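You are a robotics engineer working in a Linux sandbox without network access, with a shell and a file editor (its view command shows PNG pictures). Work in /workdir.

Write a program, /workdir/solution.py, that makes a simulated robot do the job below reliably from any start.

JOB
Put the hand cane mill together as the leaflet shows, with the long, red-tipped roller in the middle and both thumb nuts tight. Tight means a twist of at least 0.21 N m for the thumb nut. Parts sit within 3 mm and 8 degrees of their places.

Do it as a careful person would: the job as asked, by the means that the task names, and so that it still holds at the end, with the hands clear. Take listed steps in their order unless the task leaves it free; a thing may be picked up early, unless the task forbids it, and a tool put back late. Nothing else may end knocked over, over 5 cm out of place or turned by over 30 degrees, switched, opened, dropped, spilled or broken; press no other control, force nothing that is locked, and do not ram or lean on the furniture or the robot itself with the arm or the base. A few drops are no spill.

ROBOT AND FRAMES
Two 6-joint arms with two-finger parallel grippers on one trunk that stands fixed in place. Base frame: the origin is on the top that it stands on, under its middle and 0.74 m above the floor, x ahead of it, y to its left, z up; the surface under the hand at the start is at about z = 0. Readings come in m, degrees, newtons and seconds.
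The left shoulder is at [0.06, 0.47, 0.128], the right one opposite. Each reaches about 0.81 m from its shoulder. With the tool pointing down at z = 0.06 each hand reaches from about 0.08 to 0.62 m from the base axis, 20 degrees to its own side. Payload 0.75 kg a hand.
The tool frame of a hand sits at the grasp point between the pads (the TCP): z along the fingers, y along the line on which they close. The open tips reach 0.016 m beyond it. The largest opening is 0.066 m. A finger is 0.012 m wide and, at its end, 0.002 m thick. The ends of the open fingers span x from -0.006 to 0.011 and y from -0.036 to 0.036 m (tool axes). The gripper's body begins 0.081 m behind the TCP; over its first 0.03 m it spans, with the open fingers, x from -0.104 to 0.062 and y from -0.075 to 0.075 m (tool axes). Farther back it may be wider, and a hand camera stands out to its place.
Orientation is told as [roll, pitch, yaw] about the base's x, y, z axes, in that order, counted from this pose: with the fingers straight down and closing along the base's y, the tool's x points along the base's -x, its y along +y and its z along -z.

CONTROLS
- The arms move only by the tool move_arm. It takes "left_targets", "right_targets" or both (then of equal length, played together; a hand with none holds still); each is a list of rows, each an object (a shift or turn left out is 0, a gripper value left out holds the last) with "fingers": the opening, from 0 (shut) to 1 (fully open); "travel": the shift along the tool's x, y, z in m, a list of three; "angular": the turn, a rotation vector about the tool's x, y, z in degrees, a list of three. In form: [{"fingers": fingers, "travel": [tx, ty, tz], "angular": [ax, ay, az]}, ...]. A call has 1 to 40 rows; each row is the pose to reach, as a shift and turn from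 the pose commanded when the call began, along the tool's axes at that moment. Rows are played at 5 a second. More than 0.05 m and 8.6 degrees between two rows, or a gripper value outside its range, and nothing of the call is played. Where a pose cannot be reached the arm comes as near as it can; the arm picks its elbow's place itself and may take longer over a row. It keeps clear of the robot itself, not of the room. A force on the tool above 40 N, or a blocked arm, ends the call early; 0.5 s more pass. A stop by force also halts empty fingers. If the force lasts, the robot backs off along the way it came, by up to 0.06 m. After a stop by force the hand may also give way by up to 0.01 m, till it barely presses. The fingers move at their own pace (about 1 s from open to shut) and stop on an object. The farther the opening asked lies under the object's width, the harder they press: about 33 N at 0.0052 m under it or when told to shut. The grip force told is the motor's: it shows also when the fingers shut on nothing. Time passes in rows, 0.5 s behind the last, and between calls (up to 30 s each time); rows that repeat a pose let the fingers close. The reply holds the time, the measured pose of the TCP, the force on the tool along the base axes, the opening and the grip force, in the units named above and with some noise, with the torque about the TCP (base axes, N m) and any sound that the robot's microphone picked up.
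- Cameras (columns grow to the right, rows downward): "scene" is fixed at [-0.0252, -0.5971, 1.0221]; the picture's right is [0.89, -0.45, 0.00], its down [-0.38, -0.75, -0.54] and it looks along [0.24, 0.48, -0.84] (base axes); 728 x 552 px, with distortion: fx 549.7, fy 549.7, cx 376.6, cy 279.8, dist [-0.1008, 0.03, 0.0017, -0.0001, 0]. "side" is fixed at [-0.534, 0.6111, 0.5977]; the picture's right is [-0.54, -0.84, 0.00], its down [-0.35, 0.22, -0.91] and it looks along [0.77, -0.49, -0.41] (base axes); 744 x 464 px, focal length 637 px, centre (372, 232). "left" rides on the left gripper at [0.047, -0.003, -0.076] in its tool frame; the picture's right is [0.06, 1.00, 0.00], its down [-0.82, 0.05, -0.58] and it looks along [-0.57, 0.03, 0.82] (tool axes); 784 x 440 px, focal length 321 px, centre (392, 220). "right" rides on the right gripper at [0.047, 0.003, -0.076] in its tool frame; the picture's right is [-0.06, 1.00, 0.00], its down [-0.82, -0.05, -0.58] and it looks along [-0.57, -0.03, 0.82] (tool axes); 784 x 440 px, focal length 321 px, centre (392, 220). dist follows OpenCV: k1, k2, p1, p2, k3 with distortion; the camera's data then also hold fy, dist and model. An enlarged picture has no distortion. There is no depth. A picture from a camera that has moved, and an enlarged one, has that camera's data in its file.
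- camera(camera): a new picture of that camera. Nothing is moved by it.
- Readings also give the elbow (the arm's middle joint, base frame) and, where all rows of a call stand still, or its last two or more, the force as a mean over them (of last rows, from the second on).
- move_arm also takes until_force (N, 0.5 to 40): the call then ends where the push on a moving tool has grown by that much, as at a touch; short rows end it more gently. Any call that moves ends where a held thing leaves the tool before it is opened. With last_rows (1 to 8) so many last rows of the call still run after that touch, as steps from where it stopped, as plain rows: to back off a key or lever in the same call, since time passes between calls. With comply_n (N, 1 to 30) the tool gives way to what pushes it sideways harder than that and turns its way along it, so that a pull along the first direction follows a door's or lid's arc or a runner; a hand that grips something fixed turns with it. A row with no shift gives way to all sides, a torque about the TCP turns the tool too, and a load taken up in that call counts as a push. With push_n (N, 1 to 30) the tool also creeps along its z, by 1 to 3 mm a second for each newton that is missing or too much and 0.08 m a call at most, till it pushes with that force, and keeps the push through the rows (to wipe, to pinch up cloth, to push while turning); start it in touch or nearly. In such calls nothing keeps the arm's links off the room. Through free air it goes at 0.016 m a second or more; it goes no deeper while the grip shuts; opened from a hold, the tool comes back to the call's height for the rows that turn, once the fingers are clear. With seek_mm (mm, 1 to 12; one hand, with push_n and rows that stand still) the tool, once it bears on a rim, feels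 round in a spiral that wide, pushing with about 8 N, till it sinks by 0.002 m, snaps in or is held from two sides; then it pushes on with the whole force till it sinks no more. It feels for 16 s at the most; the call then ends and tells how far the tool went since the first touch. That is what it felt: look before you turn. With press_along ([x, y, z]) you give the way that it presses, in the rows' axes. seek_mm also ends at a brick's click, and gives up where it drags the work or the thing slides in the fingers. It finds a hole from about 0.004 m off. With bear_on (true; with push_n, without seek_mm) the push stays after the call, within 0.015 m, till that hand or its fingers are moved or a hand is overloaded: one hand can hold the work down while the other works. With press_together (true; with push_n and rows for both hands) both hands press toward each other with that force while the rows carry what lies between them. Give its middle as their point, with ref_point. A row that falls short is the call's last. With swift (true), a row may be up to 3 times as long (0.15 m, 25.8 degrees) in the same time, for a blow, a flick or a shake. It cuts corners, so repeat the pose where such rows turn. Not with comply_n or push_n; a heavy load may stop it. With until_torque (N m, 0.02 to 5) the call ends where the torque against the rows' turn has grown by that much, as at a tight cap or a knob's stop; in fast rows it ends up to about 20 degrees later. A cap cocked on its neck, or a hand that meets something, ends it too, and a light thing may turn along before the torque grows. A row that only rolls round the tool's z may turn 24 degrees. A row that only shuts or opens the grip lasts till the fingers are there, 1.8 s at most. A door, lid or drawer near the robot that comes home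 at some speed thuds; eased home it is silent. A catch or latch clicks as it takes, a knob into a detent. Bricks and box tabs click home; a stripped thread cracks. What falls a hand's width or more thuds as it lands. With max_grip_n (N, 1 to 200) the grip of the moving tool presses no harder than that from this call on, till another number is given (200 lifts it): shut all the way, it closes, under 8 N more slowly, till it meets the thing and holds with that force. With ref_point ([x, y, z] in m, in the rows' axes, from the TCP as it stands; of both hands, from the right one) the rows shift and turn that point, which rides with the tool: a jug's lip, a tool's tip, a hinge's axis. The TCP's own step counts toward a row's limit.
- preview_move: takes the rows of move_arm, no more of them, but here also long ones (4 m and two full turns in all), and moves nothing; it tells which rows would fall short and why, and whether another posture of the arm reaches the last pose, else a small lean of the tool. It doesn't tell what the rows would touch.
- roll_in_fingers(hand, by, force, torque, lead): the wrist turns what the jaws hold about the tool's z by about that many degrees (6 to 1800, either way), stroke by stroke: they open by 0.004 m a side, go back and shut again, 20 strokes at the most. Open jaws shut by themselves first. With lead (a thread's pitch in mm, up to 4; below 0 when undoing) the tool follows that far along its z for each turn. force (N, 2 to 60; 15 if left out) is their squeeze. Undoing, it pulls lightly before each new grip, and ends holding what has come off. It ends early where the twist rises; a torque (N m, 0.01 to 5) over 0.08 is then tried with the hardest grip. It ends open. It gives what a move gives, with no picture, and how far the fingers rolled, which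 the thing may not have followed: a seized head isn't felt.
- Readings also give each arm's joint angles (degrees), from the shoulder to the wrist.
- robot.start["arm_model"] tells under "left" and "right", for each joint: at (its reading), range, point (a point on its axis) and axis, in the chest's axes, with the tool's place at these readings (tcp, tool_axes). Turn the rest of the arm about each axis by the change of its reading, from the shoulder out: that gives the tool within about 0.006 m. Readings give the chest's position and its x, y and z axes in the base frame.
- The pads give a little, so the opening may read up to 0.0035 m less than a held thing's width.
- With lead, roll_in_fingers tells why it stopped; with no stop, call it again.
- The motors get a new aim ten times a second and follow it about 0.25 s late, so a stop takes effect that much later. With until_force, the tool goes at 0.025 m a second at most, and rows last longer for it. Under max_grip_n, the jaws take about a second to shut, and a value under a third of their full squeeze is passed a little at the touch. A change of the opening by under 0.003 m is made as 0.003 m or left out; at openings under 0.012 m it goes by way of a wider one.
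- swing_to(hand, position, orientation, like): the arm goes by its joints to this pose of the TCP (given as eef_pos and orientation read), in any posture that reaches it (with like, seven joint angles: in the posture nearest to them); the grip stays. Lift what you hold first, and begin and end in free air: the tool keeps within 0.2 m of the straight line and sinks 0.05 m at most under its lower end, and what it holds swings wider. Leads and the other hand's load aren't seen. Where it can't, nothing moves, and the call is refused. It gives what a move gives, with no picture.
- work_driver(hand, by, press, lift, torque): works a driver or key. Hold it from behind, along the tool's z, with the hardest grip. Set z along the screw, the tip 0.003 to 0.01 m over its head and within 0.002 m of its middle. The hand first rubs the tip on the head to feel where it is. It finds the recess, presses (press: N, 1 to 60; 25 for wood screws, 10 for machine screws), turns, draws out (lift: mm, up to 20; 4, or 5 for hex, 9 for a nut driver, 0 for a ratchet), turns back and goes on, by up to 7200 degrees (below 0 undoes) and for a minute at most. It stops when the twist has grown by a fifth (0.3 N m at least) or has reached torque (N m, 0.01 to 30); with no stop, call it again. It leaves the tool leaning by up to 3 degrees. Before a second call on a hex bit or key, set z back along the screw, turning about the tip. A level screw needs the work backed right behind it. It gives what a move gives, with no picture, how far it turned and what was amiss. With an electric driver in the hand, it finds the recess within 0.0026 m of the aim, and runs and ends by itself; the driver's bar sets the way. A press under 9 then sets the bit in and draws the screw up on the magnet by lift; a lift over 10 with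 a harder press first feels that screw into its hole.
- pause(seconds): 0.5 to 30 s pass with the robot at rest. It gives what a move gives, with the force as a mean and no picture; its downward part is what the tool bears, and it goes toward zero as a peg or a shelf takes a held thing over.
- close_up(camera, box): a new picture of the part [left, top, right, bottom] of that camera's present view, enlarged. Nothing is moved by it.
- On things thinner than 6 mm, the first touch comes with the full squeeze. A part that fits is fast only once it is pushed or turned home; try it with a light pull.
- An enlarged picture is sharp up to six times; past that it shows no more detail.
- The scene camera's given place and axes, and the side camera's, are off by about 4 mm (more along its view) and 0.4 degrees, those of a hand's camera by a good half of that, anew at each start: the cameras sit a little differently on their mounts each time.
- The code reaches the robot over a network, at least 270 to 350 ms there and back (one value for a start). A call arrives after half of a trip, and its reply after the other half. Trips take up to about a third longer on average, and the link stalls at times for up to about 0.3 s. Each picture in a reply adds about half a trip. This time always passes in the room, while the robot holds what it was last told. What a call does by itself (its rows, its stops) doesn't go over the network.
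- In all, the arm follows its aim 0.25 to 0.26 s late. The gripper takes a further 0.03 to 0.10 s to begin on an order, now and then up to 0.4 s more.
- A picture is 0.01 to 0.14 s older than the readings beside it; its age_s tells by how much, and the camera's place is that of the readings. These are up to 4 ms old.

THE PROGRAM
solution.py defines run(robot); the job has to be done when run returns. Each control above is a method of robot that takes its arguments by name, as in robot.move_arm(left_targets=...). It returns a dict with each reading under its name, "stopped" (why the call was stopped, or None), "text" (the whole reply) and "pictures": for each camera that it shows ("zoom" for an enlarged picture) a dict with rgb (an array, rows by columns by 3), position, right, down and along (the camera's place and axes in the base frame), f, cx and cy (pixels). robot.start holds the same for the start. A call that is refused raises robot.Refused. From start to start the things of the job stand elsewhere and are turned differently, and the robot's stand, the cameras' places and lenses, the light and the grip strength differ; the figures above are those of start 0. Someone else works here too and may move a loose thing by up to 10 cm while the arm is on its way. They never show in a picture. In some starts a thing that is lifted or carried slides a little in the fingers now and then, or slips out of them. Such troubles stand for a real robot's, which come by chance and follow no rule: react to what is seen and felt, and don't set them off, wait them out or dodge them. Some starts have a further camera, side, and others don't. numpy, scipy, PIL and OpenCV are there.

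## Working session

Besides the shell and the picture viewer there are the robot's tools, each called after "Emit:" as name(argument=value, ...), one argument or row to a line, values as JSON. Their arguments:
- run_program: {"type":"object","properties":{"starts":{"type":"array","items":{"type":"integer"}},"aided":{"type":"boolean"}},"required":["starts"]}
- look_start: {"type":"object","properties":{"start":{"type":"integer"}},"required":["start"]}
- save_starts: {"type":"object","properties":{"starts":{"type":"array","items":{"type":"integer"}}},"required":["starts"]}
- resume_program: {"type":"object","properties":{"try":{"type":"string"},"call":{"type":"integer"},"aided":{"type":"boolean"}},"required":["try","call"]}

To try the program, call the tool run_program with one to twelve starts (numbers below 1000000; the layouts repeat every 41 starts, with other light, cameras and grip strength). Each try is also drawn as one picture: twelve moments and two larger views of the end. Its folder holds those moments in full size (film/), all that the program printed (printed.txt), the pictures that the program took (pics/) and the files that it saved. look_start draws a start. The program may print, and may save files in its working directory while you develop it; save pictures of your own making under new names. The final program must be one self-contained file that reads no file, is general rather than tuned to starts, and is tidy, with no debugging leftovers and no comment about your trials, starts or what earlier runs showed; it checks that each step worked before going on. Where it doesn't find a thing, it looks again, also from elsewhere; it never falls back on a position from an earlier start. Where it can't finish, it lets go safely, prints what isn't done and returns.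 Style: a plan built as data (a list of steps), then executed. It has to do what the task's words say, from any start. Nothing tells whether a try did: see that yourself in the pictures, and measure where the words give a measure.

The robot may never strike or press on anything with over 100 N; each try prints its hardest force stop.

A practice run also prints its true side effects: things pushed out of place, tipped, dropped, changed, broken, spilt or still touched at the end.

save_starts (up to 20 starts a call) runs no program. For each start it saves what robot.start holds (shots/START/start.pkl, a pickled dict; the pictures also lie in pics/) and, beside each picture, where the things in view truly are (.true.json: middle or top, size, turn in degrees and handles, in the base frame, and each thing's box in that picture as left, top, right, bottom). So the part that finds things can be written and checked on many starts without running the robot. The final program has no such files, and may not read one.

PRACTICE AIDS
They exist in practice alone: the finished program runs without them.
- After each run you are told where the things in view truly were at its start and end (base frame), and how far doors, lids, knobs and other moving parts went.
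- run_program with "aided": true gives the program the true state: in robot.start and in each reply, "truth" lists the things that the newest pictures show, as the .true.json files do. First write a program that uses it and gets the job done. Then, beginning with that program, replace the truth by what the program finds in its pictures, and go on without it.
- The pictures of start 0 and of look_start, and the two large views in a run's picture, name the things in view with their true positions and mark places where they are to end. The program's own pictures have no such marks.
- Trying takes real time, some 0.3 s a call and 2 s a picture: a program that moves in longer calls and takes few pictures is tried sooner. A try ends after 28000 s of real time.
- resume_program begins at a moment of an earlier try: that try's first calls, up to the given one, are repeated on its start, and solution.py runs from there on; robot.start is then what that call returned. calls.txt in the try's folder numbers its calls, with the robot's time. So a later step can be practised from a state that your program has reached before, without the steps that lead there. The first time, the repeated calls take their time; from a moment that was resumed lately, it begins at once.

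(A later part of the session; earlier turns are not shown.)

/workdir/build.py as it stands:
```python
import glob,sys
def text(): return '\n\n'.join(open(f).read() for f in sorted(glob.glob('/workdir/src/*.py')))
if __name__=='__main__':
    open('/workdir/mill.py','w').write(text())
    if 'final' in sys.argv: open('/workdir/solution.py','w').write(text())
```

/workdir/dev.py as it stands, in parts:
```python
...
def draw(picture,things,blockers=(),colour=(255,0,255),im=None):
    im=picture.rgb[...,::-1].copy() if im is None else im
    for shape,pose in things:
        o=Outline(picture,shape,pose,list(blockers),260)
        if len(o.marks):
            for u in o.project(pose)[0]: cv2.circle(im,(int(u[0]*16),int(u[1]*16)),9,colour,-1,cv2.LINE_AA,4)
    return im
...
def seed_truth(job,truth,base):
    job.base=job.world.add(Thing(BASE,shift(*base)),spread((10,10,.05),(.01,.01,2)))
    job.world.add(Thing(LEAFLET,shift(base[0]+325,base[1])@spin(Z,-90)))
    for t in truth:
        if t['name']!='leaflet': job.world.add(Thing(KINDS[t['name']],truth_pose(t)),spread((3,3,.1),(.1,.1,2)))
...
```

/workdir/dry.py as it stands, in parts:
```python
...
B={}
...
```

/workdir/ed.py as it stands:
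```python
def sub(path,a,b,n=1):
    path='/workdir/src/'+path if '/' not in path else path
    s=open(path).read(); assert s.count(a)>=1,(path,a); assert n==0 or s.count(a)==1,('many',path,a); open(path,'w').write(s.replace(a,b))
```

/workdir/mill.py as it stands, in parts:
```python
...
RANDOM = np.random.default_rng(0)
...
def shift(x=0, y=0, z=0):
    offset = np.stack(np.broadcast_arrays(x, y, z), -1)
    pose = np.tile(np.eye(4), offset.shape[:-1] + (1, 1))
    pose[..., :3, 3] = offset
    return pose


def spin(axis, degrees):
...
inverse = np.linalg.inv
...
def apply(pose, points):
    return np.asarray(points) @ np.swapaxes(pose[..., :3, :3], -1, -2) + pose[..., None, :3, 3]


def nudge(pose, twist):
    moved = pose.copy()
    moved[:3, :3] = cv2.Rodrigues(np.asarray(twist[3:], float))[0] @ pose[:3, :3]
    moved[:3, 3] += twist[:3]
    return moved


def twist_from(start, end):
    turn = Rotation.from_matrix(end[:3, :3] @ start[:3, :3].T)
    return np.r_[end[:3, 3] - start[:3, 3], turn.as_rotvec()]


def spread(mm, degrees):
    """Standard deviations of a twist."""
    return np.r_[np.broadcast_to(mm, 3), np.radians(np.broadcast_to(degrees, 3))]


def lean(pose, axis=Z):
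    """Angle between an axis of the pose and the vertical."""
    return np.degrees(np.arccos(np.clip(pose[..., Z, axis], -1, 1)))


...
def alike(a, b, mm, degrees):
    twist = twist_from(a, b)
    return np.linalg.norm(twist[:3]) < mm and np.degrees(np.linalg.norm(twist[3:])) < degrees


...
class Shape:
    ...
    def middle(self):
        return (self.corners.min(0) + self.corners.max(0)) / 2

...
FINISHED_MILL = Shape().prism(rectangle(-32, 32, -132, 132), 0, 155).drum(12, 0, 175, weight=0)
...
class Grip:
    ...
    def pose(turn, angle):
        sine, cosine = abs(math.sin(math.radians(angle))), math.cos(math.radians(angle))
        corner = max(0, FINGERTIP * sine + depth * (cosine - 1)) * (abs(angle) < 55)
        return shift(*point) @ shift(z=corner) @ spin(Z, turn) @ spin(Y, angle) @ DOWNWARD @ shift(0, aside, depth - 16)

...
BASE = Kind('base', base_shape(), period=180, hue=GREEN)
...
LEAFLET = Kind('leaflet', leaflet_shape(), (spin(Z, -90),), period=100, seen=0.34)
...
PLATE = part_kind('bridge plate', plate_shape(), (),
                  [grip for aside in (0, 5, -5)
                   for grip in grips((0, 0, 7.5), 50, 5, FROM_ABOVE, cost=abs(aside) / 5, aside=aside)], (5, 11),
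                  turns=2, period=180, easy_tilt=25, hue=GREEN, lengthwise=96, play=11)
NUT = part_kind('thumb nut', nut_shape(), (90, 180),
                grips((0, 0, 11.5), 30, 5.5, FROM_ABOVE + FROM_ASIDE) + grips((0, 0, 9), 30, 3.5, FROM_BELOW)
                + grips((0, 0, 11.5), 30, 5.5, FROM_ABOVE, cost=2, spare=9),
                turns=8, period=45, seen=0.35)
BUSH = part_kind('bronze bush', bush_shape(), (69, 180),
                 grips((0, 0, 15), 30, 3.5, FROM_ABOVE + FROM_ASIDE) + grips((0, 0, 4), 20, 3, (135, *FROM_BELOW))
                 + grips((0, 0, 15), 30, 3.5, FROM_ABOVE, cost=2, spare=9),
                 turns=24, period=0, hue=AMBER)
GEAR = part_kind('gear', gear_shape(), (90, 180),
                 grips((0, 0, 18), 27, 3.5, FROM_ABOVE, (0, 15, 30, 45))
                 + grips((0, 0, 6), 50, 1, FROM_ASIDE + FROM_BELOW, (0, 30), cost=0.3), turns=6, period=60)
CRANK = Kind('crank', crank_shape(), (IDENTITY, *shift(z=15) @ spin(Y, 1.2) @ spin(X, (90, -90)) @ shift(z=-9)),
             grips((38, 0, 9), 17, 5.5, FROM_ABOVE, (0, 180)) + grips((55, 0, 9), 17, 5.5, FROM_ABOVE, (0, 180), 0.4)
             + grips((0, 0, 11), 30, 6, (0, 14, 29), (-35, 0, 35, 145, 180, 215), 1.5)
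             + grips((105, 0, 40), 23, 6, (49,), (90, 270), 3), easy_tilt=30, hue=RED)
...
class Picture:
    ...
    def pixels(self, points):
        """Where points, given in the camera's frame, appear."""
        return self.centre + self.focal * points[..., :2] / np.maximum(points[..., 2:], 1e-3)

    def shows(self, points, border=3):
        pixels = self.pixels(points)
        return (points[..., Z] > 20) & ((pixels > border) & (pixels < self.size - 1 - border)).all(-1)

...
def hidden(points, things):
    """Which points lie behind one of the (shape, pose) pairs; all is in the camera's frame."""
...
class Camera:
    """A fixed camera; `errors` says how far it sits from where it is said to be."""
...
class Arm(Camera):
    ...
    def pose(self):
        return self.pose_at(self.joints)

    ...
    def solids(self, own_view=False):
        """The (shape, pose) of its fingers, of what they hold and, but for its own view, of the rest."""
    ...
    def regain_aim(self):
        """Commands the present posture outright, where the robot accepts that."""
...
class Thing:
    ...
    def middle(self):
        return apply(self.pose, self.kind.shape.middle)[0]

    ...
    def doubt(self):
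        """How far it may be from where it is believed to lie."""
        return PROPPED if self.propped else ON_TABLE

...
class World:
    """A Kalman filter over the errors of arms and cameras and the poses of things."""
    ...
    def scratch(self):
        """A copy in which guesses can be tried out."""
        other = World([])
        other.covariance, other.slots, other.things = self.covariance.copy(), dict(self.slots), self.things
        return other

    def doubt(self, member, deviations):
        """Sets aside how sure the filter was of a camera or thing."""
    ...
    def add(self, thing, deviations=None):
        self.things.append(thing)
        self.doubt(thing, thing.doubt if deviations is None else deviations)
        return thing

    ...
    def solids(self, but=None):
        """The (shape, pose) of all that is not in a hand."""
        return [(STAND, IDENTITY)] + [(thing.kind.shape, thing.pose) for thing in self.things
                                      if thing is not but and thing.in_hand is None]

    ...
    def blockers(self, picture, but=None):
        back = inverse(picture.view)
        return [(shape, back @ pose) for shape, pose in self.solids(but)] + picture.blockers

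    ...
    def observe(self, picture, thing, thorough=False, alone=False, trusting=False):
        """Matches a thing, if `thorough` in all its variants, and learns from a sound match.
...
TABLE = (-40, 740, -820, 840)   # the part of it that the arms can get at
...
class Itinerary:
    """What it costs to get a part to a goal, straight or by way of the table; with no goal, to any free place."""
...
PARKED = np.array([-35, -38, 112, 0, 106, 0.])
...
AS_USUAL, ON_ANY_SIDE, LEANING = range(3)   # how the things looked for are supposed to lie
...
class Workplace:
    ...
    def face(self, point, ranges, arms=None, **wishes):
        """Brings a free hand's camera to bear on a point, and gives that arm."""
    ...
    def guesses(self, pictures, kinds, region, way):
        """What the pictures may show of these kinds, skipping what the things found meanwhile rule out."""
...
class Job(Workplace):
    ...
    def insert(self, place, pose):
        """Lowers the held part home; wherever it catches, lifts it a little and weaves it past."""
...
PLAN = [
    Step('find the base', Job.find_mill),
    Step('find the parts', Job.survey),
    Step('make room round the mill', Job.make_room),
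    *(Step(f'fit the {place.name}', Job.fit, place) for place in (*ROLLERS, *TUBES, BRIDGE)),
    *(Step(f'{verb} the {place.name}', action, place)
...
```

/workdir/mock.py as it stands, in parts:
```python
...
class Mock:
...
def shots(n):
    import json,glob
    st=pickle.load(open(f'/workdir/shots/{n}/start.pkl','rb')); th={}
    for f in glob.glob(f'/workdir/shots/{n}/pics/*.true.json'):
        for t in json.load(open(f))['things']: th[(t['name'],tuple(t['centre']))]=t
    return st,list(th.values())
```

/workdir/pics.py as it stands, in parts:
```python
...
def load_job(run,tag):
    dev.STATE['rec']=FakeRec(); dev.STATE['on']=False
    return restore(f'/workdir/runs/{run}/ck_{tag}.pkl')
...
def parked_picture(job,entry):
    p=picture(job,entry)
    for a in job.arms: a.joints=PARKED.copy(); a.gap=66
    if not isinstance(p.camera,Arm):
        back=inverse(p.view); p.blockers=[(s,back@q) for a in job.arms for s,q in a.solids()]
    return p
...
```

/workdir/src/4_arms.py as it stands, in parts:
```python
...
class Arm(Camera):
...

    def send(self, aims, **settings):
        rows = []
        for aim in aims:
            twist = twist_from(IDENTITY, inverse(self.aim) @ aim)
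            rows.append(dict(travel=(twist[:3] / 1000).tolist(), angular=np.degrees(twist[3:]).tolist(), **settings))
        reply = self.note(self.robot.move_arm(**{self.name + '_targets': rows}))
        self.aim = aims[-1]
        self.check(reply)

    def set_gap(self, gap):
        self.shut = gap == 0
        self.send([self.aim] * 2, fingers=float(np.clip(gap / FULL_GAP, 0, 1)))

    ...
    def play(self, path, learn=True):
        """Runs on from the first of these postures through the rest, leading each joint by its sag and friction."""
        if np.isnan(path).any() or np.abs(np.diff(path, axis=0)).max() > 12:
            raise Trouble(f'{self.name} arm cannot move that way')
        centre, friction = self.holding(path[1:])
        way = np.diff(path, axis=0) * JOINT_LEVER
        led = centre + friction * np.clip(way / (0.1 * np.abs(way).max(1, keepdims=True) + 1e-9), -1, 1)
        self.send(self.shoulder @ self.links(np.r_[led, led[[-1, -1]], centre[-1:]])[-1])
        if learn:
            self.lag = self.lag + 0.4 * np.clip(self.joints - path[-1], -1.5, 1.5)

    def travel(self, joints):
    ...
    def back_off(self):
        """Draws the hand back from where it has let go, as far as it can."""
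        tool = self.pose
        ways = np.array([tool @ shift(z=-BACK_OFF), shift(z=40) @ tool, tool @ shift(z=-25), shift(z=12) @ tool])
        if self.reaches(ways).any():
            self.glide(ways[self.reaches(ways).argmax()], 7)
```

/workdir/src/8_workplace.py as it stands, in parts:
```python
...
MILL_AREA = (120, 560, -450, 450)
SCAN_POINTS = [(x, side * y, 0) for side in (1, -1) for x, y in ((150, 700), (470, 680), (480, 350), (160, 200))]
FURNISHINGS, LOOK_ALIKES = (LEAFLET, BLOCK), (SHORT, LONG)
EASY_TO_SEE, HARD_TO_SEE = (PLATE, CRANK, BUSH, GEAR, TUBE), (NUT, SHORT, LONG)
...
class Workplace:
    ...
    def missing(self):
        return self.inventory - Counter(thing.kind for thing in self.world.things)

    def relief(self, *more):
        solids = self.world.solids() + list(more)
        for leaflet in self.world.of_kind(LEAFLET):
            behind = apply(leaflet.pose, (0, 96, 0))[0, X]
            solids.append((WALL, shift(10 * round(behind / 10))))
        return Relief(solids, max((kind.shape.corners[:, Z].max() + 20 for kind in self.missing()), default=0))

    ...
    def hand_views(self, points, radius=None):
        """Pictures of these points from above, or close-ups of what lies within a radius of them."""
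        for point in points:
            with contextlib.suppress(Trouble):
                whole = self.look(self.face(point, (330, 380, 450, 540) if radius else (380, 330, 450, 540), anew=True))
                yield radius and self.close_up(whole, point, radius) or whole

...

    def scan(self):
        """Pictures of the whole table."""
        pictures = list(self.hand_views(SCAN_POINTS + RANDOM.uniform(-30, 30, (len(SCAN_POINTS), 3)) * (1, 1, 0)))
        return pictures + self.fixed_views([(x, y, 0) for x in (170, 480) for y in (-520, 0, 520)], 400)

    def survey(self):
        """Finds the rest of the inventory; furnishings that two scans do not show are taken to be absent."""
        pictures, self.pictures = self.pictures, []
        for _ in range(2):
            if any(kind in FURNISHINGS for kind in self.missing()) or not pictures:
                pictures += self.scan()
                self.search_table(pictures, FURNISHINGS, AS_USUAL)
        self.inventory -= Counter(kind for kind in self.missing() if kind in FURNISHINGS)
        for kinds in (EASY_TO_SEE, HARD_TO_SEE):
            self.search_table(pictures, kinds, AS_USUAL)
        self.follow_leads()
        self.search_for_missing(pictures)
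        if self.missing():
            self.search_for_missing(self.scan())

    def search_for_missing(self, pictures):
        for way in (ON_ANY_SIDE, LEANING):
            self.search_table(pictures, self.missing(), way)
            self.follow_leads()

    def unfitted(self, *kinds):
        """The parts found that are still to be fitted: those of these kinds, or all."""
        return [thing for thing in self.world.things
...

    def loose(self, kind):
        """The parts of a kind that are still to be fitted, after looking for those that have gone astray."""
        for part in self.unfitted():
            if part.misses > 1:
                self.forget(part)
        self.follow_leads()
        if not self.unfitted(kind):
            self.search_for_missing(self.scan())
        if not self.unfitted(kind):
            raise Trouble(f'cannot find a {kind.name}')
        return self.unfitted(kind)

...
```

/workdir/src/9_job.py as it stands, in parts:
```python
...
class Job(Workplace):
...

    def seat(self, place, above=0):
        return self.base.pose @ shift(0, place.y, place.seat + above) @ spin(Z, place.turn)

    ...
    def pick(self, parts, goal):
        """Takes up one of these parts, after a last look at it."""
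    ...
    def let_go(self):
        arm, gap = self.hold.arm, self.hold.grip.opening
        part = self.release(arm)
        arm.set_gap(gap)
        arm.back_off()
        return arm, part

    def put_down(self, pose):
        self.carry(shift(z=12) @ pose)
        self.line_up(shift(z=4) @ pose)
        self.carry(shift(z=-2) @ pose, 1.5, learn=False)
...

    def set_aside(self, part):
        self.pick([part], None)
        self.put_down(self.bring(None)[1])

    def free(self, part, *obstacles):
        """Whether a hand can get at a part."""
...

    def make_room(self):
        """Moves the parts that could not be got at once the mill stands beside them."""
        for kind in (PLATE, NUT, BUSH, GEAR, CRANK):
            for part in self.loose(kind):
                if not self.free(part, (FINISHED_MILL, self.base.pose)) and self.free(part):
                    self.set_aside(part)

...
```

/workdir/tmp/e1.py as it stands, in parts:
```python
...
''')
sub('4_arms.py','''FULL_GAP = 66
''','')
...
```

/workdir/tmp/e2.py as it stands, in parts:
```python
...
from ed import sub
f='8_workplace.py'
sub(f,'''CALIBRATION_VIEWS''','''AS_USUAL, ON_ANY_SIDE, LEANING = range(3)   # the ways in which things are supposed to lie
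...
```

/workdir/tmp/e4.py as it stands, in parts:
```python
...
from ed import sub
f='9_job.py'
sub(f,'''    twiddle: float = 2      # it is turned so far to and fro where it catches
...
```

View /workdir/tmp/w95.png

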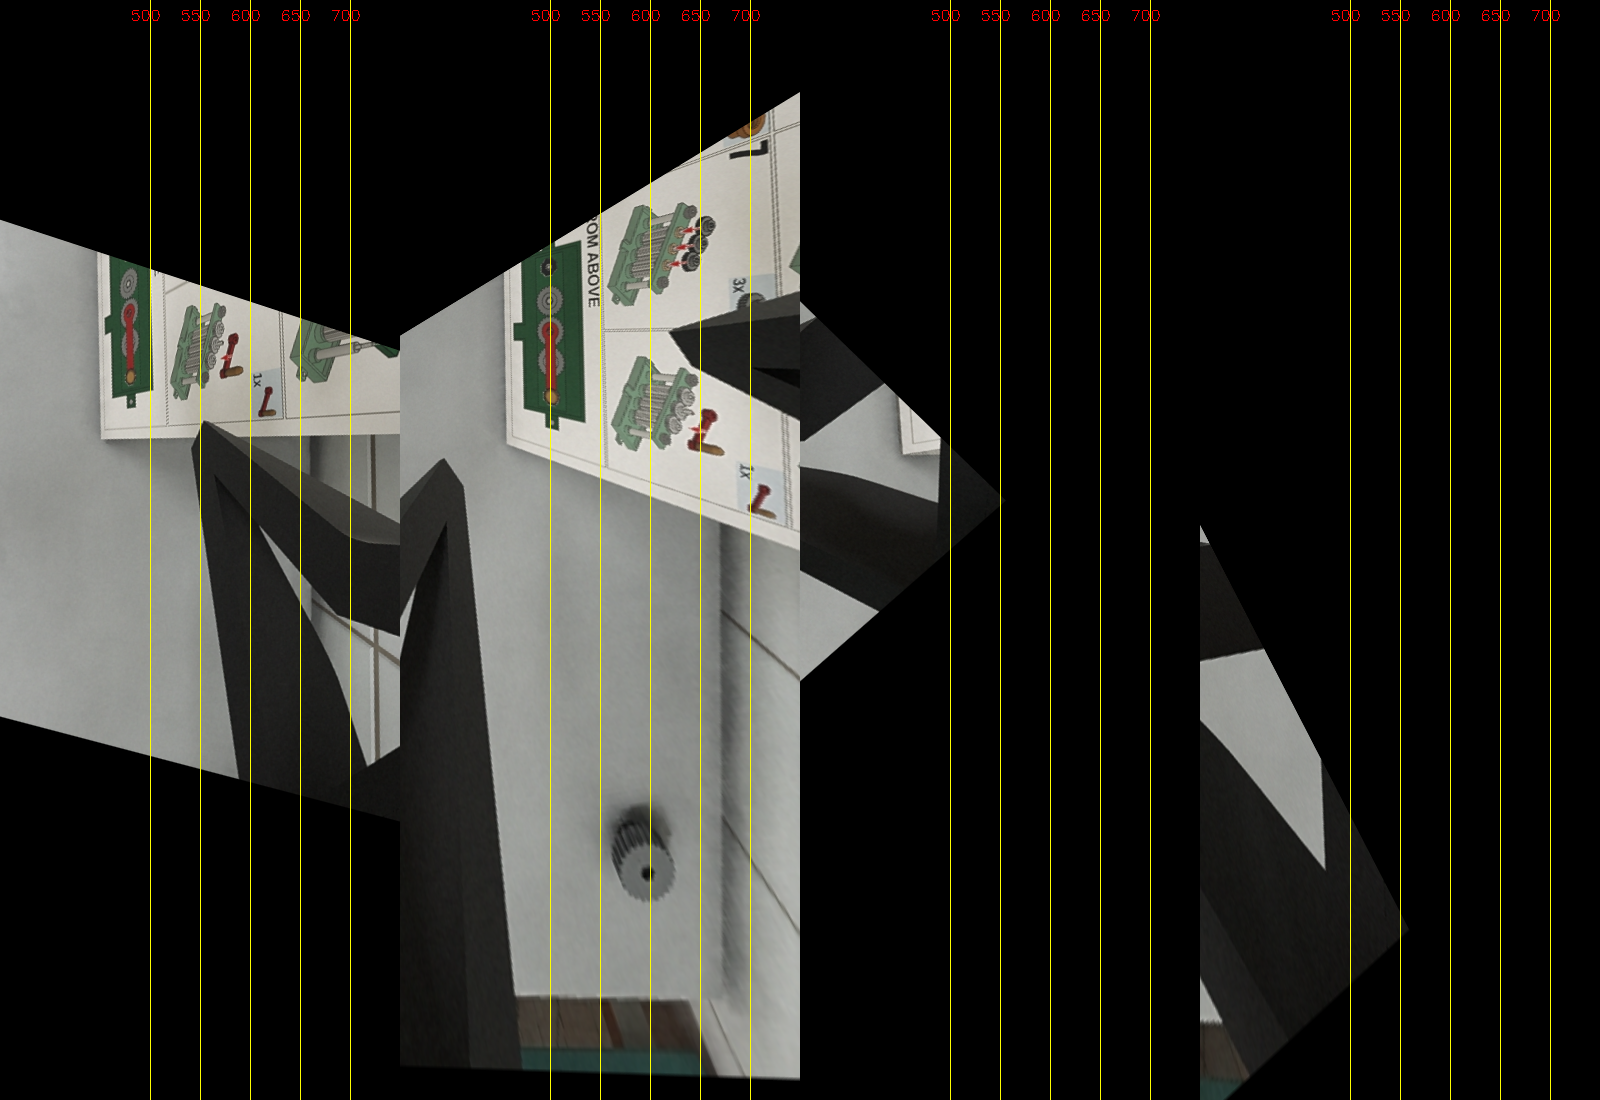

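```bash
cd /workdir && grep -n "def leaflet_shape" -A14 src/2_shapes.py | cut -c1-150; grep -h "ADD leaflet\|ADD base" runs/05[57]_start*/log.txt | head -24 | tr '\n' ';'; grep -n "^def viewpoint" -A36 src/7_planning.py; grep -n "^GEAR =" -A4 src/2_shapes.py; grep -n "def gear_shape" -A10 src/2_shapes.py
```

```text
208:def leaflet_shape():
209-    """A board that leans back on a prop, with a grid of drawings on it."""
210-    def on_board(points):
211-        return apply(shift(0, -96, 1) @ spin(X, 59.1), np.insert(points, Z, 0, -1))
212-
213-    board = on_board(rectangle(-210, 210, 2, 306))
214-    shape = Shape().hull(np.r_[board, [[x, 96, 0] for x in (-210, 210)]])
215-    rules = ([[(-202, y), (202, y)] for y in (10.4, 98.6, 186, 273.8)]
216-             + [[(x, 98.6 if abs(x) == 101 else 10.4), (x, 273.8)] for x in (-202, -101, 0, 101, 202)])
217-    for a, b in [*zip(board, np.roll(board, 1, 0)), *on_board(np.array(rules))]:
218-        shape.line(a, b)
219-    return shape
220-
221-
222-FINGERTIP = 6.5     # half its width
   ADD base [299. -54.  69.] 0/-0;   ADD leaflet [641. -18. 132.] 0/-91;   ADD base [ 240. -105.   69.] 0/-0;   ADD leaflet [ 599. -104.  132.] 1/-91;   ADD base [ 296. -157.   69.] 0/-0;   ADD leaflet [ 641. -111.  132.] 0/-94;   ADD base [242.   1.  69.] 0/-0;   ADD leaflet [572.  -1. 132.] 1/-89;   ADD base [285.  -5.  69.] 0/-0;   ADD leaflet [653.  25. 132.] 0/-87;   ADD base [231. -54.  69.] 0/-0;   ADD leaflet [611. -39. 132.] 0/-96;   ADD base [ 285. -153.   69.] 0/0;   ADD leaflet [639. -82. 132.] 0/-89;   ADD base [296.  48.  69.] 0/0;   ADD leaflet [651. 109. 132.] 0/-89;   ADD base [243. -94.  69.] 0/-0;   ADD leaflet [ 602. -104.  132.] 0/-89;   ADD base [ 285. -107.   69.] 0/-0;   ADD leaflet [ 633. -164.  132.] 1/-89;   ADD base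 [285. -62.  69.] 0/-1;   ADD leaflet [ 631. -108.  132.] 1/-84;   ADD base [296. -57.  69.] 0/-1;   ADD leaflet [617.   2. 132.] 0/-95;230:def viewpoint(arm, point, relief, ranges, slant=15, roll=None, anew=False):
231-    """Cost and posture of the best view of a point, about `slant` off the vertical, if asked from a new side."""
232-    yaw, tilt, reach = np.array(list(itertools.product(range(0, 360, 15), (-20, 0, 15, 30, 45), ranges))).T
233-    spot = arm.mount[:3, 3] + reach[:, None] * spin(Y, -14)[:3, Z]
234-    turn = spin(Z, yaw + RANDOM.uniform(0, 15)) @ spin(Y, tilt) @ DOWNWARD
235-    turn = np.concatenate([turn, turn @ spin(Z, 180), turn @ spin(Z, 90), turn @ spin(Z, -90)])
236-    tools = shift(*point) @ turn @ np.tile(shift(*-spot.T), (4, 1, 1))
237-    joints = arm.joints_for(tools)
238-    costs = (arm.strain(joints) + ((180 - lean(tools @ spin(Y, -14)) - slant) / 20) ** 2
239-             + np.tile(reach / ranges[0], 4) + np.linalg.norm((joints - arm.joints) * JOINT_LEVER, axis=1) / 600)
240-    if anew:
241-        costs += 3 * (distance((tools @ arm.mount)[:, :3, 3], (arm.pose @ arm.mount)[:3, 3]) < 0.4 * reach.min())
242-    if roll is not None:
243-        costs += ((joints[:, 5] - roll) / 25) ** 2
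244-    costs[~(tools[:, Z, 3] > relief.unknown + 16 + WIDE) | np.isnan(costs)] = np.inf
245-    for i in np.argsort(costs)[:min(60, np.isfinite(costs).sum())]:
246-        points = np.r_[apply(tools[i], hand_skin(FULL_GAP, 14)), forearm_points(arm, joints[i])]
247-        if not relief.touches(points, WIDE):
248-            return costs[i], joints[i]
249-    return np.inf, None
359:GEAR = part_kind('gear', gear_shape(), (90, 180),
360-                 grips((0, 0, 18), 27, 3.5, FROM_ABOVE, (0, 15, 30, 45))
361-                 + grips((0, 0, 6), 50, 1, FROM_ASIDE + FROM_BELOW, (0, 30), cost=0.3), turns=6, period=60)
362-CRANK = Kind('crank', crank_shape(), (IDENTITY, *shift(z=15) @ spin(Y, 1.2) @ spin(X, (90, -90)) @ shift(z=-9)),
363-             grips((38, 0, 9), 17, 5.5, FROM_ABOVE, (0, 180)) + grips((55, 0, 9), 17, 5.5, FROM_ABOVE, (0, 180), 0.4)
182:def gear_shape():
183-    teeth = np.stack([circle(radius, 24, phase=phase) for radius, phase in
184-                      ((23, -5.2), (25.35, -1.9), (25.35, 1.9), (23, 5.2))], 1).reshape(-1, 2)
185-    shape = Shape().loop(teeth, 12, 0.5).loop(teeth, 0, 0.3).loop(HEXAGON, 22, 3).loop(HEXAGON, 0, 3)
186-    shape.ring(13.45, 22).ring(13.45, 12, weight=0.5).drum(13.45, 12, 22)
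187-    return shape.drum(23.5, 0, 12, weight=0)
188-
189-
190-def crank_shape():
191-    shape, knob = Shape(), (105, 0)
192-    shape.ring(15, 18).ring(15, 0, weight=0.5).drum(15, 0, 18).loop(HEXAGON, 18)
```

```bash
cd /workdir && cat pics.py; sed -n '/^class Picture/,/^class /p' src/3_vision.py | head -60; ls runs/062_start95/pics/*.png | sed 's/.*\///; s/.png//' | sort -n | tr '\n' ' ' | cut -c1-900; echo; ls runs/062_start95/pics/*.png | sed 's/.*\///; s/.png//' | sort -n | tail -130 | tr '\n' ' '; cat runs/062_start95/pics/$(ls runs/062_start95/pics/ | sort -n | grep zoom.json | tail -1); ls shots | head -3
```

```text
"""pictures of a run, as Picture objects calibrated by a checkpoint"""
import dev,re,json,glob
from dev import *
class FakeRec:
    def log(s,*a): pass
    n=0
    class Refused(Exception): pass
def load_job(run,tag):
    dev.STATE['rec']=FakeRec(); dev.STATE['on']=False
    return restore(f'/workdir/runs/{run}/ck_{tag}.pkl')
def index(run):
    """call number -> (file stem, camera, gaps)"""
    files=sorted(f[:-5] for f in glob.glob(f'/workdir/runs/{run}/pics/*.json') if not f.split('/')[-1].startswith('000') and 'true' not in f)
    files.sort(key=lambda f:int(f.split('/')[-1].split('_')[0]))
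    files=files[-len(re.findall(r'(?m)^\d+ \S+ (?:camera|close_up)',open(f'/workdir/runs/{run}/log.txt').read())):] if len(files) and int(files[0].split('/')[-1].split('_')[0])>100 else files
    out={}; gap={'l':66,'r':66}; k=0
    for l in open(f'/workdir/runs/{run}/log.txt'):
        mm=re.match(r'(\d+) \[\S+ (\w+) t=\S+ (\w+)?',l)
        if not mm: continue
        g=re.search(r' ([lr]) \[.* gap ([\d.]+)',l)
        if g: gap[g[1]]=float(g[2])
        if mm[2] in('camera','close_up'): out[int(mm[1])]=(files[k],mm[3],dict(gap),mm[2]); k+=1
    return out
def picture(job,entry):
    stem,name,gap,_=entry; d=json.load(open(stem+'.json')); d['rgb']=cv2.imread(stem+'.png')[...,::-1].copy()
    cam=next(c for c in job.arms+job.cameras if c.name==name); bl=[]
    if isinstance(cam,Arm):
        bl=[(FINGER,inverse(cam.mount)@p) for p in finger_poses(gap[name[0]])]
    return Picture(cam,d,bl)
def parked_picture(job,entry):
    p=picture(job,entry)
    for a in job.arms: a.joints=PARKED.copy(); a.gap=66
    if not isinstance(p.camera,Arm):
        back=inverse(p.view); p.blockers=[(s,back@q) for a in job.arms for s,q in a.solids()]
    return p
def survey_pictures(run,job):
    """the pictures of the first search of the table"""
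    ix=index(run); L=open(f'/workdir/runs/{run}/log.txt').read().split('\n'); n=0; s1=e=None
    for l in L:
        if l[:1].isdigit(): n=int(l.split()[0])
        if l.startswith('   STEP 1'): s1=n
        if s1 and 'CANDS' in l: e=n; break
    cal=[c for c in ix if c<=s1 and ix[c][1] in('left','right')][-12:]
    return {c:parked_picture(job,ix[c]) for c in cal+[c for c in ix if s1<c<=e and (ix[c][1] in('left','right') or ix[c][3]=='close_up')]}
class Picture:
    """A picture without distortion, and what is known of where it was taken."""

    def __init__(self, camera, data, blockers=()):
        self.camera, self.blockers = camera, list(blockers)     # (shape, pose) in the camera's frame
        self.rgb, self.focal = data['rgb'], float(data['f'])
        self.centre = np.array([data['cx'], data['cy']]) - 0.5
        self.size = np.array(self.rgb.shape[1::-1])
        self.read_pose = read_camera_pose(data)
        if data.get('dist') is not None:
            matrix = np.array([[self.focal, 0, self.centre[0]],
                               [0, data.get('fy', self.focal), self.centre[1]], [0, 0, 1]])
            self.rgb = cv2.undistort(self.rgb, matrix, np.array(data['dist']))

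    @property
    def view(self):
        """The pose from which it was truly taken."""
        return self.camera.view(self.read_pose)

    def view_rates(self):
        """How that pose changes with each of the camera's errors."""
        view = self.view
        return np.column_stack([twist_from(view, self.camera.view(self.read_pose, change)) / 1e-5
                                for change in 1e-5 * np.eye(len(self.camera.errors))])

    def pixels(self, points):
        """Where points, given in the camera's frame, appear."""
        return self.centre + self.focal * points[..., :2] / np.maximum(points[..., 2:], 1e-3)

    def shows(self, points, border=3):
        pixels = self.pixels(points)
        return (points[..., Z] > 20) & ((pixels > border) & (pixels < self.size - 1 - border)).all(-1)

    def tinted(self, hue):
        """1 where the picture has about this hue, else 0."""
        hues, saturation, _ = cv2.split(cv2.cvtColor(self.rgb.astype(np.float32), cv2.COLOR_RGB2HSV))
        return ((np.abs((hues - hue + 180) % 360 - 180) < 18) & (saturation > 0.3)).astype(np.float32)


def read_camera_pose(data):
    u, _, v = np.linalg.svd(np.column_stack([data['right'], data['down'], data['along']]))
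    pose = shift(*np.multiply(data['position'], 1000))
    pose[:3, :3] = u @ v
    return pose


@functools.lru_cache(maxsize=2)
class Edges:
000_left 000_right 000_scene 000_side 009_scene 010_side 011_zoom 012_scene 013_side 014_zoom 015_zoom 021_left 026_left 031_left 034_left 041_left 044_left 053_right 055_right 058_right 060_right 065_right 067_right 075_left 078_left 080_left 083_left 089_right 092_right 094_right 096_right 100_scene 101_side 102_zoom 103_zoom 104_zoom 105_zoom 106_zoom 107_zoom 108_zoom 109_zoom 110_zoom 111_zoom 112_zoom 115_left 116_zoom 118_left 119_zoom 121_scene 122_side 123_zoom 124_zoom 127_left 128_zoom 130_left 131_zoom 133_scene 134_side 135_zoom 136_zoom 139_left 140_zoom 142_left 143_zoom 145_scene 146_side 147_zoom 148_zoom 154_right 157_right 163_right 165_right 169_right 180_right 189_left 195_left 197_left 200_left 202_left 212_left 215_left 220_left 225_left 227_left 230_left 232_left 235_left 242_left 245_left 251_left 256_left 258_left 260_left 268_left 272_left 277_left 279_left 285

1360_zoom 1362_right 1363_zoom 1365_scene 1366_side 1367_zoom 1368_zoom 1370_left 1372_left 1375_left 1377_left 1380_right 1382_right 1384_right 1387_right 1389_scene 1390_side 1391_zoom 1392_zoom 1393_zoom 1394_zoom 1395_zoom 1396_zoom 1397_zoom 1398_zoom 1399_zoom 1400_zoom 1401_zoom 1403_right 1404_zoom 1406_right 1407_zoom 1410_scene 1411_side 1412_zoom 1413_zoom 1415_right 1416_zoom 1418_right 1419_zoom 1421_scene 1422_side 1423_zoom 1424_zoom 1426_left 1427_zoom 1429_left 1430_zoom 1432_scene 1433_side 1434_zoom 1435_zoom 1437_left 1438_zoom 1440_left 1441_zoom 1443_scene 1444_side 1445_zoom 1446_zoom 1449_right 1451_right 1453_right 1454_zoom 1456_right 1457_zoom 1459_scene 1460_side 1461_zoom 1462_zoom 1464_left 1466_left 1468_left 1471_left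 1474_right 1476_right 1478_right 1481_right 1483_scene 1484_side 1485_zoom 1486_zoom 1487_zoom 1488_zoom 1489_zoom 1490_zoom 1491_zoom 1492_zoom 1493_zoom 1494_zoom 1495_zoom 1498_right 1499_zoom 1501_right 1502_zoom 1504_scene 1505_side 1506_zoom 1508_right 1509_zoom 1511_right 1512_zoom 1514_scene 1515_side 1516_zoom 1517_zoom 1519_right 1520_zoom 1522_right 1523_zoom 1525_scene 1526_side 1527_zoom 1528_zoom 1531_left 1532_zoom 1534_left 1535_zoom 1538_scene 1539_side 1540_zoom 1541_zoom 1543_left 1544_zoom 1546_left 1547_zoom 1549_scene 1550_side 1551_zoom 1552_zoom {"position": [0.5138, -0.9099, 0.4807], "right": [0.9365, 0.3508, 0.0], "down": [0.1486, -0.3967, -0.9059], "along": [-0.3178, 0.8483, -0.4236], "f": 3291.1, "cx": 248.4, "cy": 302.5, "age_s": 0.045}0
1
10
```

```bash
cd /workdir && cat > t95.py <<'E'
from pics import *
job=load_job('057_start82',17); run='/workdir/runs/062_start95/pics/'
job.cameras=[Camera(None,'scene'),Camera(None,'side')]
w=job.world=World(job.arms+job.cameras)
def P(n,name=None):
    f=glob.glob(run+f'{n:03d}_*.json')[0][:-5]; name=name or f.split('_')[-1]
    return parked_picture(job,(f,name,{'l':66,'r':66},0))
base=job.base=w.add(Thing(BASE,shift(200,-50)),spread((1,1,.05),(.01,.01,.5)))
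for n,name in [(14,'scene'),(15,'side')]+[(n,None) for n in (21,26,31,34,41,44,53,55,58,60,65,67)]:
    r=w.observe(P(n,name),base); print(n,round(r.support,2),end='; ')
w.add(Thing(LEAFLET,shift(548,-30)@spin(Z,-90)))
job.inventory=Counter([BASE,LEAFLET,GEAR])
ps=[P(n) for n in (1464,1466,1468,1471,1474,1476,1478,1481)]+[P(n,'scene') for n in range(1485,1491)]+[P(n,'side') for n in range(1491,1496)]
g=Thing(GEAR,shift(581,-602)@GEAR.rests[2]); print(lean(g.pose))
ims=[]
for i,p in enumerate(ps):
    q=apply(inverse(p.view),g.middle)[0]
    if p.shows(q,5):
        w.doubt(g,spread((4,4,.3),(.2,.2,4))); r=w.scratch().observe(p,Thing(GEAR,g.pose) if 0 else g,True,alone=True); print(i,p.pixels(q).round(),q[2].round(),round(r.support,2),round(r.length),'hidden',hidden(q[None],w.blockers(p)))
        u=p.pixels(q).astype(int); im=dev.draw(p,[(GEAR.shape,r.pose)]); im=cv2.copyMakeBorder(im,60,60,60,60,0); ims.append(cv2.resize(im[u[1]:u[1]+120,u[0]:u[0]+120],(360,360)))
cv2.imwrite('tmp/g95.png',np.hstack(ims))
print([(x.middle.round(),round(lean(x.pose)),round(x.clarity,2)) for x in job.guesses(ps,[GEAR],TABLE,ON_ANY_SIDE)], GEAR.seen)
for n in (1498,1508,1519,1531,1543):
    p=P(n); v=p.view; d=v[:3,:3]@spin(Y,0)[:3,2]; z=P(n+1,p.camera.name).view; print(n,(z[:3,3]-z[:3,2]*z[2,3]/z[2,2]).round())
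E
time python3 t95.py
```

```text
14 0.68; 15 0.66; 21 0.54; 26 0.54; 31 0.62; 34 0.56; 41 0.6; 44 0.55; 53 0.65; 55 0.58; 58 0.67; 60 0.61; 65 0.62; 67 0.59; 180.0
2 [555. 402.] 897.0 0.0 0 hidden [ True]
4 [139. 429.] 337.0 0.0 0 hidden [ True]
5 [277.  36.] 299.0 0.7 251 hidden [False]
8 [705. 269.] 1389.0 0.32 9 hidden [ True]
11 [704. 258.] 1389.0 0.31 11 hidden [ True]
[(array([  15., -254.,   23.]), 90, np.float64(0.33)), (array([ 464., -145.,   48.]), 90, np.float64(0.31)), (array([  70., -310.,   11.]), 0, np.float64(0.31)), (array([611., 674.,  24.]), 90, np.float64(0.3)), (array([325., 235.,  11.]), 180, np.float64(0.24)), (array([325., 395.,  11.]), 180, np.float64(0.24)), (array([325., 315.,  11.]), 180, np.float64(0.24)), (array([444.,  67.,  24.]), 90, np.float64(0.19)), (array([156., 663.,  11.]), 180, np.float64(0.18)), (array([326., 315.,  11.]), 0, np.float64(0.18)), (array([176., 666.,  11.]), 180, np.float64(0.17)), (array([325., 235.,  11.]), 0, np.float64(0.17)), (array([444.,  60.,  24.]), 90, np.float64(0.16)), (array([ -11., -235.,   11.]), 0, np.float64(0.12)), (array([-34., 350.,  11.]), 0, np.float64(0.1))] 0.42
1498 [ 461. -609.    0.]
1508 [ 425. -260.    0.]
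1519 [  87. -358.    0.]
1531 [490. 646.   0.]
1543 [237. 197.   0.]
real	0m14.264s
user	0m13.597s
sys	0m0.482s
```

View /workdir/tmp/g95.png

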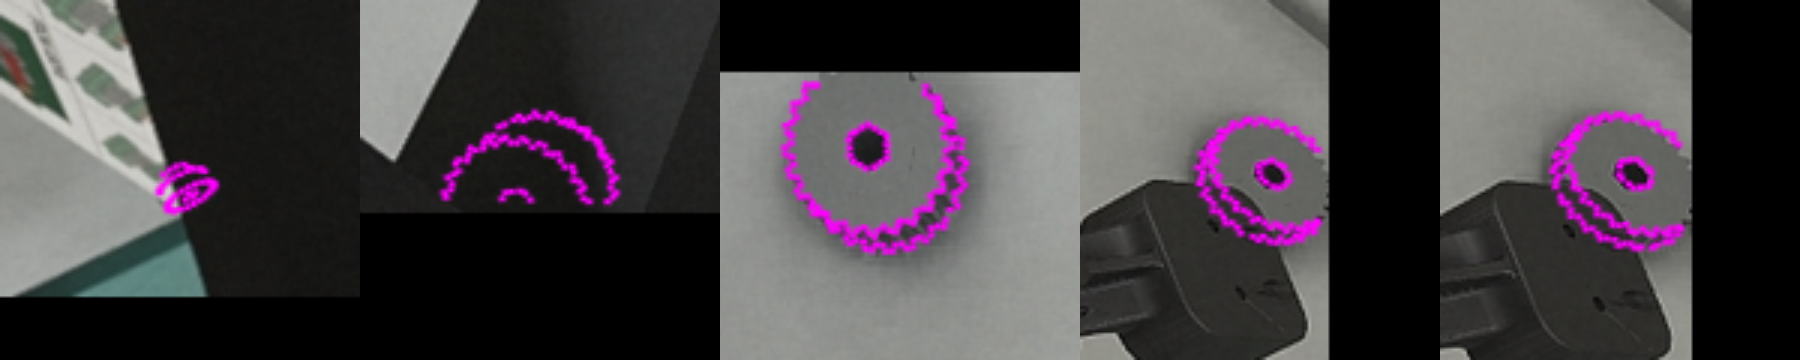

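```bash
cd /workdir && cp -r src src_bak_062 && python3 - <<'E'
from ed import sub
# thorough scan
sub('8_workplace.py','''SCAN_POINTS = [(x, side * y, 0) for side in (1, -1) for x, y in ((150, 700), (470, 680), (480, 350), (160, 200))]
''','''QUICK_SCAN = ((150, 700), (470, 680), (480, 350), (160, 200))      # points looked at, on either side
THOROUGH_SCAN = ((130, 720), (360, 740), (600, 720), (610, 520), (370, 520), (590, 330), (380, 220), (130, 180))
''')
sub('8_workplace.py','''    def scan(self):
        """Pictures of the whole table."""
        pictures = list(self.hand_views(SCAN_POINTS + RANDOM.uniform(-30, 30, (len(SCAN_POINTS), 3)) * (1, 1, 0)))
''','''    def scan(self, pattern):
        """Pictures of the whole table."""
        points = [(x, side * y, 0) for side in (1, -1) for x, y in pattern]
        pictures = list(self.hand_views(points + RANDOM.uniform(-30, 30, (len(points), 3)) * (1, 1, 0)))
''')
sub('8_workplace.py','''                pictures += self.scan()
''','''                pictures += self.scan(QUICK_SCAN)
''')
sub('8_workplace.py','''        if self.missing():
            self.search_for_missing(self.scan())
''','''        if self.missing():
            self.search_for_missing(self.scan(THOROUGH_SCAN))
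''')
sub('8_workplace.py','''        if not self.unfitted(kind):
            self.search_for_missing(self.scan())
''','''        if not self.unfitted(kind):
            self.search_for_missing(self.scan(THOROUGH_SCAN))
''')
# lag wind-up, long first rows
sub('4_arms.py','''            self.lag = self.lag + 0.4 * np.clip(self.joints - path[-1], -1.5, 1.5)
''','''            self.lag = np.clip(self.lag + 0.4 * np.clip(self.joints - path[-1], -1.5, 1.5), -1.2, 1.2)
''')
sub('4_arms.py','''    def send(self, aims, **settings):
        rows = []
''','''    def send(self, aims, **settings):
        """Commands these poses in turn, with a lead-in if the first is farther off than a row can step."""
        if not alike(self.aim, aims[0], 49, 8.5):
            step = twist_from(self.aim, aims[0])
            self.send([nudge(self.aim, step * share) for share in np.linspace(0, 1, 31)[1:]])
        rows = []
''')
# a stop while drawing back does not undo a fitting
sub('9_job.py','''        arm.set_gap(gap)
        arm.back_off()
        return arm, part
''','''        arm.set_gap(gap)
        try:
            arm.back_off()
        except Trouble as trouble:
            print(f'Drawing back from the {part.kind.name}: {trouble}')
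        return arm, part
''')
# set parts aside where the finished mill will not be in the way
sub('9_job.py','''    def set_aside(self, part):
        self.pick([part], None)
''','''    def set_aside(self, part):
        """Moves a part to where even the finished mill will leave it free."""
        self.pick([part], None)
        self.hold.itinerary = Itinerary(part.kind, None, self.arms, self.relief(self.finished_mill), lean(part.pose))
''')
sub('9_job.py','''        for kind in (PLATE, NUT, BUSH, GEAR, CRANK):
            for part in self.loose(kind):
                if not self.free(part, (FINISHED_MILL, self.base.pose)) and self.free(part):
''','''        for kind in 2 * (PLATE, NUT, BUSH, GEAR, CRANK):
            for part in self.loose(kind):
                if not self.free(part, self.finished_mill) and self.free(part):
''')
sub('9_job.py','''    def seat(self, place, above=0):
''','''    @property
    def finished_mill(self):
        return FINISHED_MILL, self.base.pose

    def seat(self, place, above=0):
''')
E
python3 build.py; cat dry.py; sed -n 1,60p mock.py
```

```text
import sys,time
from mock import *
import mill as m
B={}
for ks,b in (((0,1,3,8,17,19,23),(300,-50)),((2,9),(300,150)),((4,10,18,21,25),(300,-150)),((5,7,11,14,24,27),(300,50)),((6,15,28,29),(300,0)),((12,26),(250,0)),((13,),(200,-50)),((16,),(200,-150)),((20,),(250,-50)),((22,),(250,-100))):
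    for k in ks: B[k]=b
import json; LF={**json.load(open('/workdir/tmp/l1.json')),**json.load(open('/workdir/tmp/l2.json'))}
class R: support=.7; sound=True
m.World.observe=lambda *a,**k:R; m.World.learn=lambda *a,**k:None; m.World.measure_load=lambda *a:True
m.Camera.picture=lambda *a:None; m.Workplace.close_up=lambda *a:None
LOG=[]
_c=Job.choose
def choose(s,*p):
    r=_c(s,*p); s.robot.width=r[2].width; LOG.append(f"{'' if p[1] else '*'+r[0].kind.name[-4:]}{r[1].name[0]}{180-lean(r[2].pose):.0f}"); return r
Job.choose=choose
Mock.pause=lambda s,seconds:s.reply()
def roll(s,gap,deg,**k):
    s.send([s.aim@spin(Z,a) for a in np.linspace(0,deg,int(abs(deg)/8)+2)[1:]][:20]) if abs(deg)<20 else None
    return None if 'until_torque' in k else .5 if gap==0 else 0
Arm.roll=roll
def dry(n,verbose=False,mirror=False):
    st,th=shots(n); rb=Mock(st); job=Job(rb,PLAN); rb.width=20
    m.print=lambda *a,**k:LOG.append('['+str(a[0])[10:]+']')
    if n==21: th=th+[dict(name='thumb nut',centre=[.2,-.45,.009],yaw=0,tilt=0)]
    seed_truth(job,th,B[n]); t0=time.time(); out=[]; m.ATTEMPTS=2
    l=LF[str(n)]; job.world.of_kind(LEAFLET)[0].pose=shift(l[0],l[1])@spin(Z,l[2]); job.inventory=Counter(t.kind for t in job.world.things)
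    for a in job.arms: a.joints=PARKED; a.regain_aim()
    for step in PLAN[2:]:
        LOG.clear(); ok=job.attempt(step); out.append('>'.join(LOG))
        if not ok:
            out.append('FAILED'); k=step.place.kind; P=job.loose(k); it=Itinerary(k,job.goal(step.place),job.arms,job.relief(),max(lean(p.pose) for p in P))
            for p in P: c=it.costs(table_site(k,p.pose))[0]; out.append(f"\n   at {p.pose[:3,3]} {heading(p.pose):.0f} start {c.min(1)} direct {it.direct.min(1)} relays {len(it.relays[0])} {np.isfinite(it.relays[2]).sum()}")
            break
    print(n,B[n],len(th),' '.join(filter(None,out)),'t',round(rb.t),'calls',rb.calls,'cpu',round(time.time()-t0),flush=True)
    return job
if __name__=='__main__':
    for n in sys.argv[1:]: dry(int(n))
"""kinematic stand-in: perfect arm, no pictures (vision stubbed)"""
import dev
from dev import *
class Mock:
    class Refused(Exception): pass
    def __init__(s,start):
        s.start=start; s.aim={}; s.gap={'left':.066,'right':.066}; s.t=0; s.calls=0
        for h in s.gap: s.aim[h]=Arm(s,h).read_pose
    def reply(s):
        s.calls+=1; r=dict(stopped=None,text='',t=s.t)
        for h in s.gap:
            a=Arm.__new__(Arm); a.side=-1 if h=='left' else 1; sh=shift(60,-470*a.side,128); q=a.solve(inverse(sh)@s.aim[h]); assert np.isfinite(q).all()
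            sag=.0036*(np.linalg.norm(a.links(q)[1][:2,3])-80); M=sh@a.links(q+[0,sag,.45,0,0,0])[-1]
            r[h+'_eef_pos']=M[:3,3]/1000; r[h+'_orientation']=Rotation.from_matrix((M@DOWNWARD)[:3,:3]).as_euler('xyz',degrees=True); r[h+'_finger_gap']=s.gap[h]
        return r
    def swing_to(s,hand,position,orientation,like):
        o=orientation; s.aim[hand]=shift(*np.array(position)*1000)@spin(Z,o[2])@spin(Y,o[1])@spin(X,o[0])@DOWNWARD; s.t+=2; return s.reply()
    def move_arm(s,**k):
        for h in s.gap:
            rows=k.get(h+'_targets')
            if not rows: continue
            assert len(rows)<=40; prev=np.zeros(6); s.t+=.2*len(rows)+.85
            for w in rows:
                v=np.r_[w['travel'],w['angular']]; d=twist_from(nudge(IDENTITY,prev*[1,1,1,.01745,.01745,.01745]),nudge(IDENTITY,v*[1,1,1,.01745,.01745,.01745]))
                assert np.linalg.norm(d[:3])<.05 and np.degrees(np.linalg.norm(d[3:]))<8.6 and np.linalg.norm(v[3:])<172,(v,prev); prev=v
                if 'fingers' in w: s.gap[h]=w['fingers']*.066 or s.width/1000
            s.aim[h]=s.aim[h]@nudge(IDENTITY,np.r_[v[:3]*1000,np.radians(v[3:])])
        return s.reply()
    def roll_in_fingers(s,**k): return s.reply()
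def shots(n):
    import json,glob
    st=pickle.load(open(f'/workdir/shots/{n}/start.pkl','rb')); th={}
    for f in glob.glob(f'/workdir/shots/{n}/pics/*.true.json'):
        for t in json.load(open(f))['things']: th[(t['name'],tuple(t['centre']))]=t
    return st,list(th.values())
```

```bash
cd /workdir && cat > cov.py <<'E'
from dry import *
import dry as D
for n in (13,):
    st,th=shots(n); rb=Mock(st); job=Job(rb,PLAN); rb.width=20
    seed_truth(job,[t for t in th if t['name']=='draining block'],B[n]); job.inventory=Counter([*[t.kind for t in job.world.things],GEAR])
    for a in job.arms: a.joints=PARKED; a.regain_aim()
    spots=np.insert(np.mgrid[0:640:40,-760:761:40].reshape(2,-1).T,2,20,1).astype(float)
    for pat in (QUICK_SCAN,THOROUGH_SCAN):
        c=np.zeros(len(spots)); k=0
        for p in [(x,s*y,0) for s in (1,-1) for x,y in pat]:
            try: a=job.face(p,(380,330,450,540),anew=True)
            except Trouble as e: print(e); continue
            k+=1; back=inverse(a.pose@a.mount); q=apply(back,spots); u=q[:,:2]/q[:,2:]*321
            bl=[(s,back@P) for s,P in job.world.solids()+[x for o in job.arms for x in o.solids(o is a)]]
            c+=(q[:,2]>0)&(q[:,2]<750)&(abs(u)<(370,198)).all(1)&~hidden(q,bl)
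        print(k); print('\n'.join(''.join(str(min(9,int(v))) for v in r) for r in c.reshape(16,-1)[::-1]))
    a=job.arms[0]; a.send([a.aim@shift(z=-70)@spin(X,14)]); print('lead-in ok')
E
(timeout 170 python3 dry.py 12 13 16 26 3 > tmp/dry1.txt 2>&1 &); timeout 100 python3 cov.py; timeout 100 python3 dry.py 20 22; sleep 20; cat tmp/dry1.txt
```

```text
8
000111110001100000000000111100011111000
000111100011100000000000011110001111000
001111000011100000000001111110000111100
011121000111100000000001221111000112110
111122101113332222222222333321101122111
111222212233333222222222333332212222211
111222243333333222323222222222332222211
101222234322333222443200000000332222101
101122233222233224444423333220232221110
111122231012223333444033332100022221111
111112200001123000001033321100001211111
111111000001112332222033111100000111111
011110000111111121122212111111000111111
001111000011110001212110011110000111100
000111000011000000101100000110000110000
000011000110000000000000000001000100000
16
222332223322200000000001112223322234222
233333323322100000000002111223323334332
333222233331100000000001111133333333333
323111344322100000000001111223333112333
222322444222132111000122331222344232222
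111334444332442221123333455444444432111
112234534334554433333311333233545433111
112244454435664445554400000000654442211
122333344245665466666654566544663333211
221223243334544566666065544444453332122
222221113233333000002045443443353222222
232220023344244445566053443443311222232
222200000234344443556554442332000012222
122210000033334444465544433320000012221
012111000012334444304333321110000111110
000111000112223433000233211100000111000
lead-in ok
20 (250, -50) 16 l14 l7 l21 l0 l7>r7 r0 r14 r0 l7>r7 l7 l21>r0 r0 r7 r21 r0 t 1277 calls 417 cpu 19
22 (250, -100) 16 r21 l14 l14>r14 l7 l7>r7 r0 r7 r0 r14 l14 l37 r0 r0 r7 r0 t 1283 calls 412 cpu 19
12 (250, 0) 16 l7 l0 l14 l0 l7>r7 r7 r7>l7 r29 l7 l0 l14 r7 r14 r29 r7 t 1187 calls 397 cpu 20
13 (200, -50) 16 *gearr21 l21 l14 l45>r7 l0 l7>r0 r0 l7 r0 l0>r0 l7 l14>r0 r0 r7 r0 r29>r0 t 1392 calls 471 cpu 28
```

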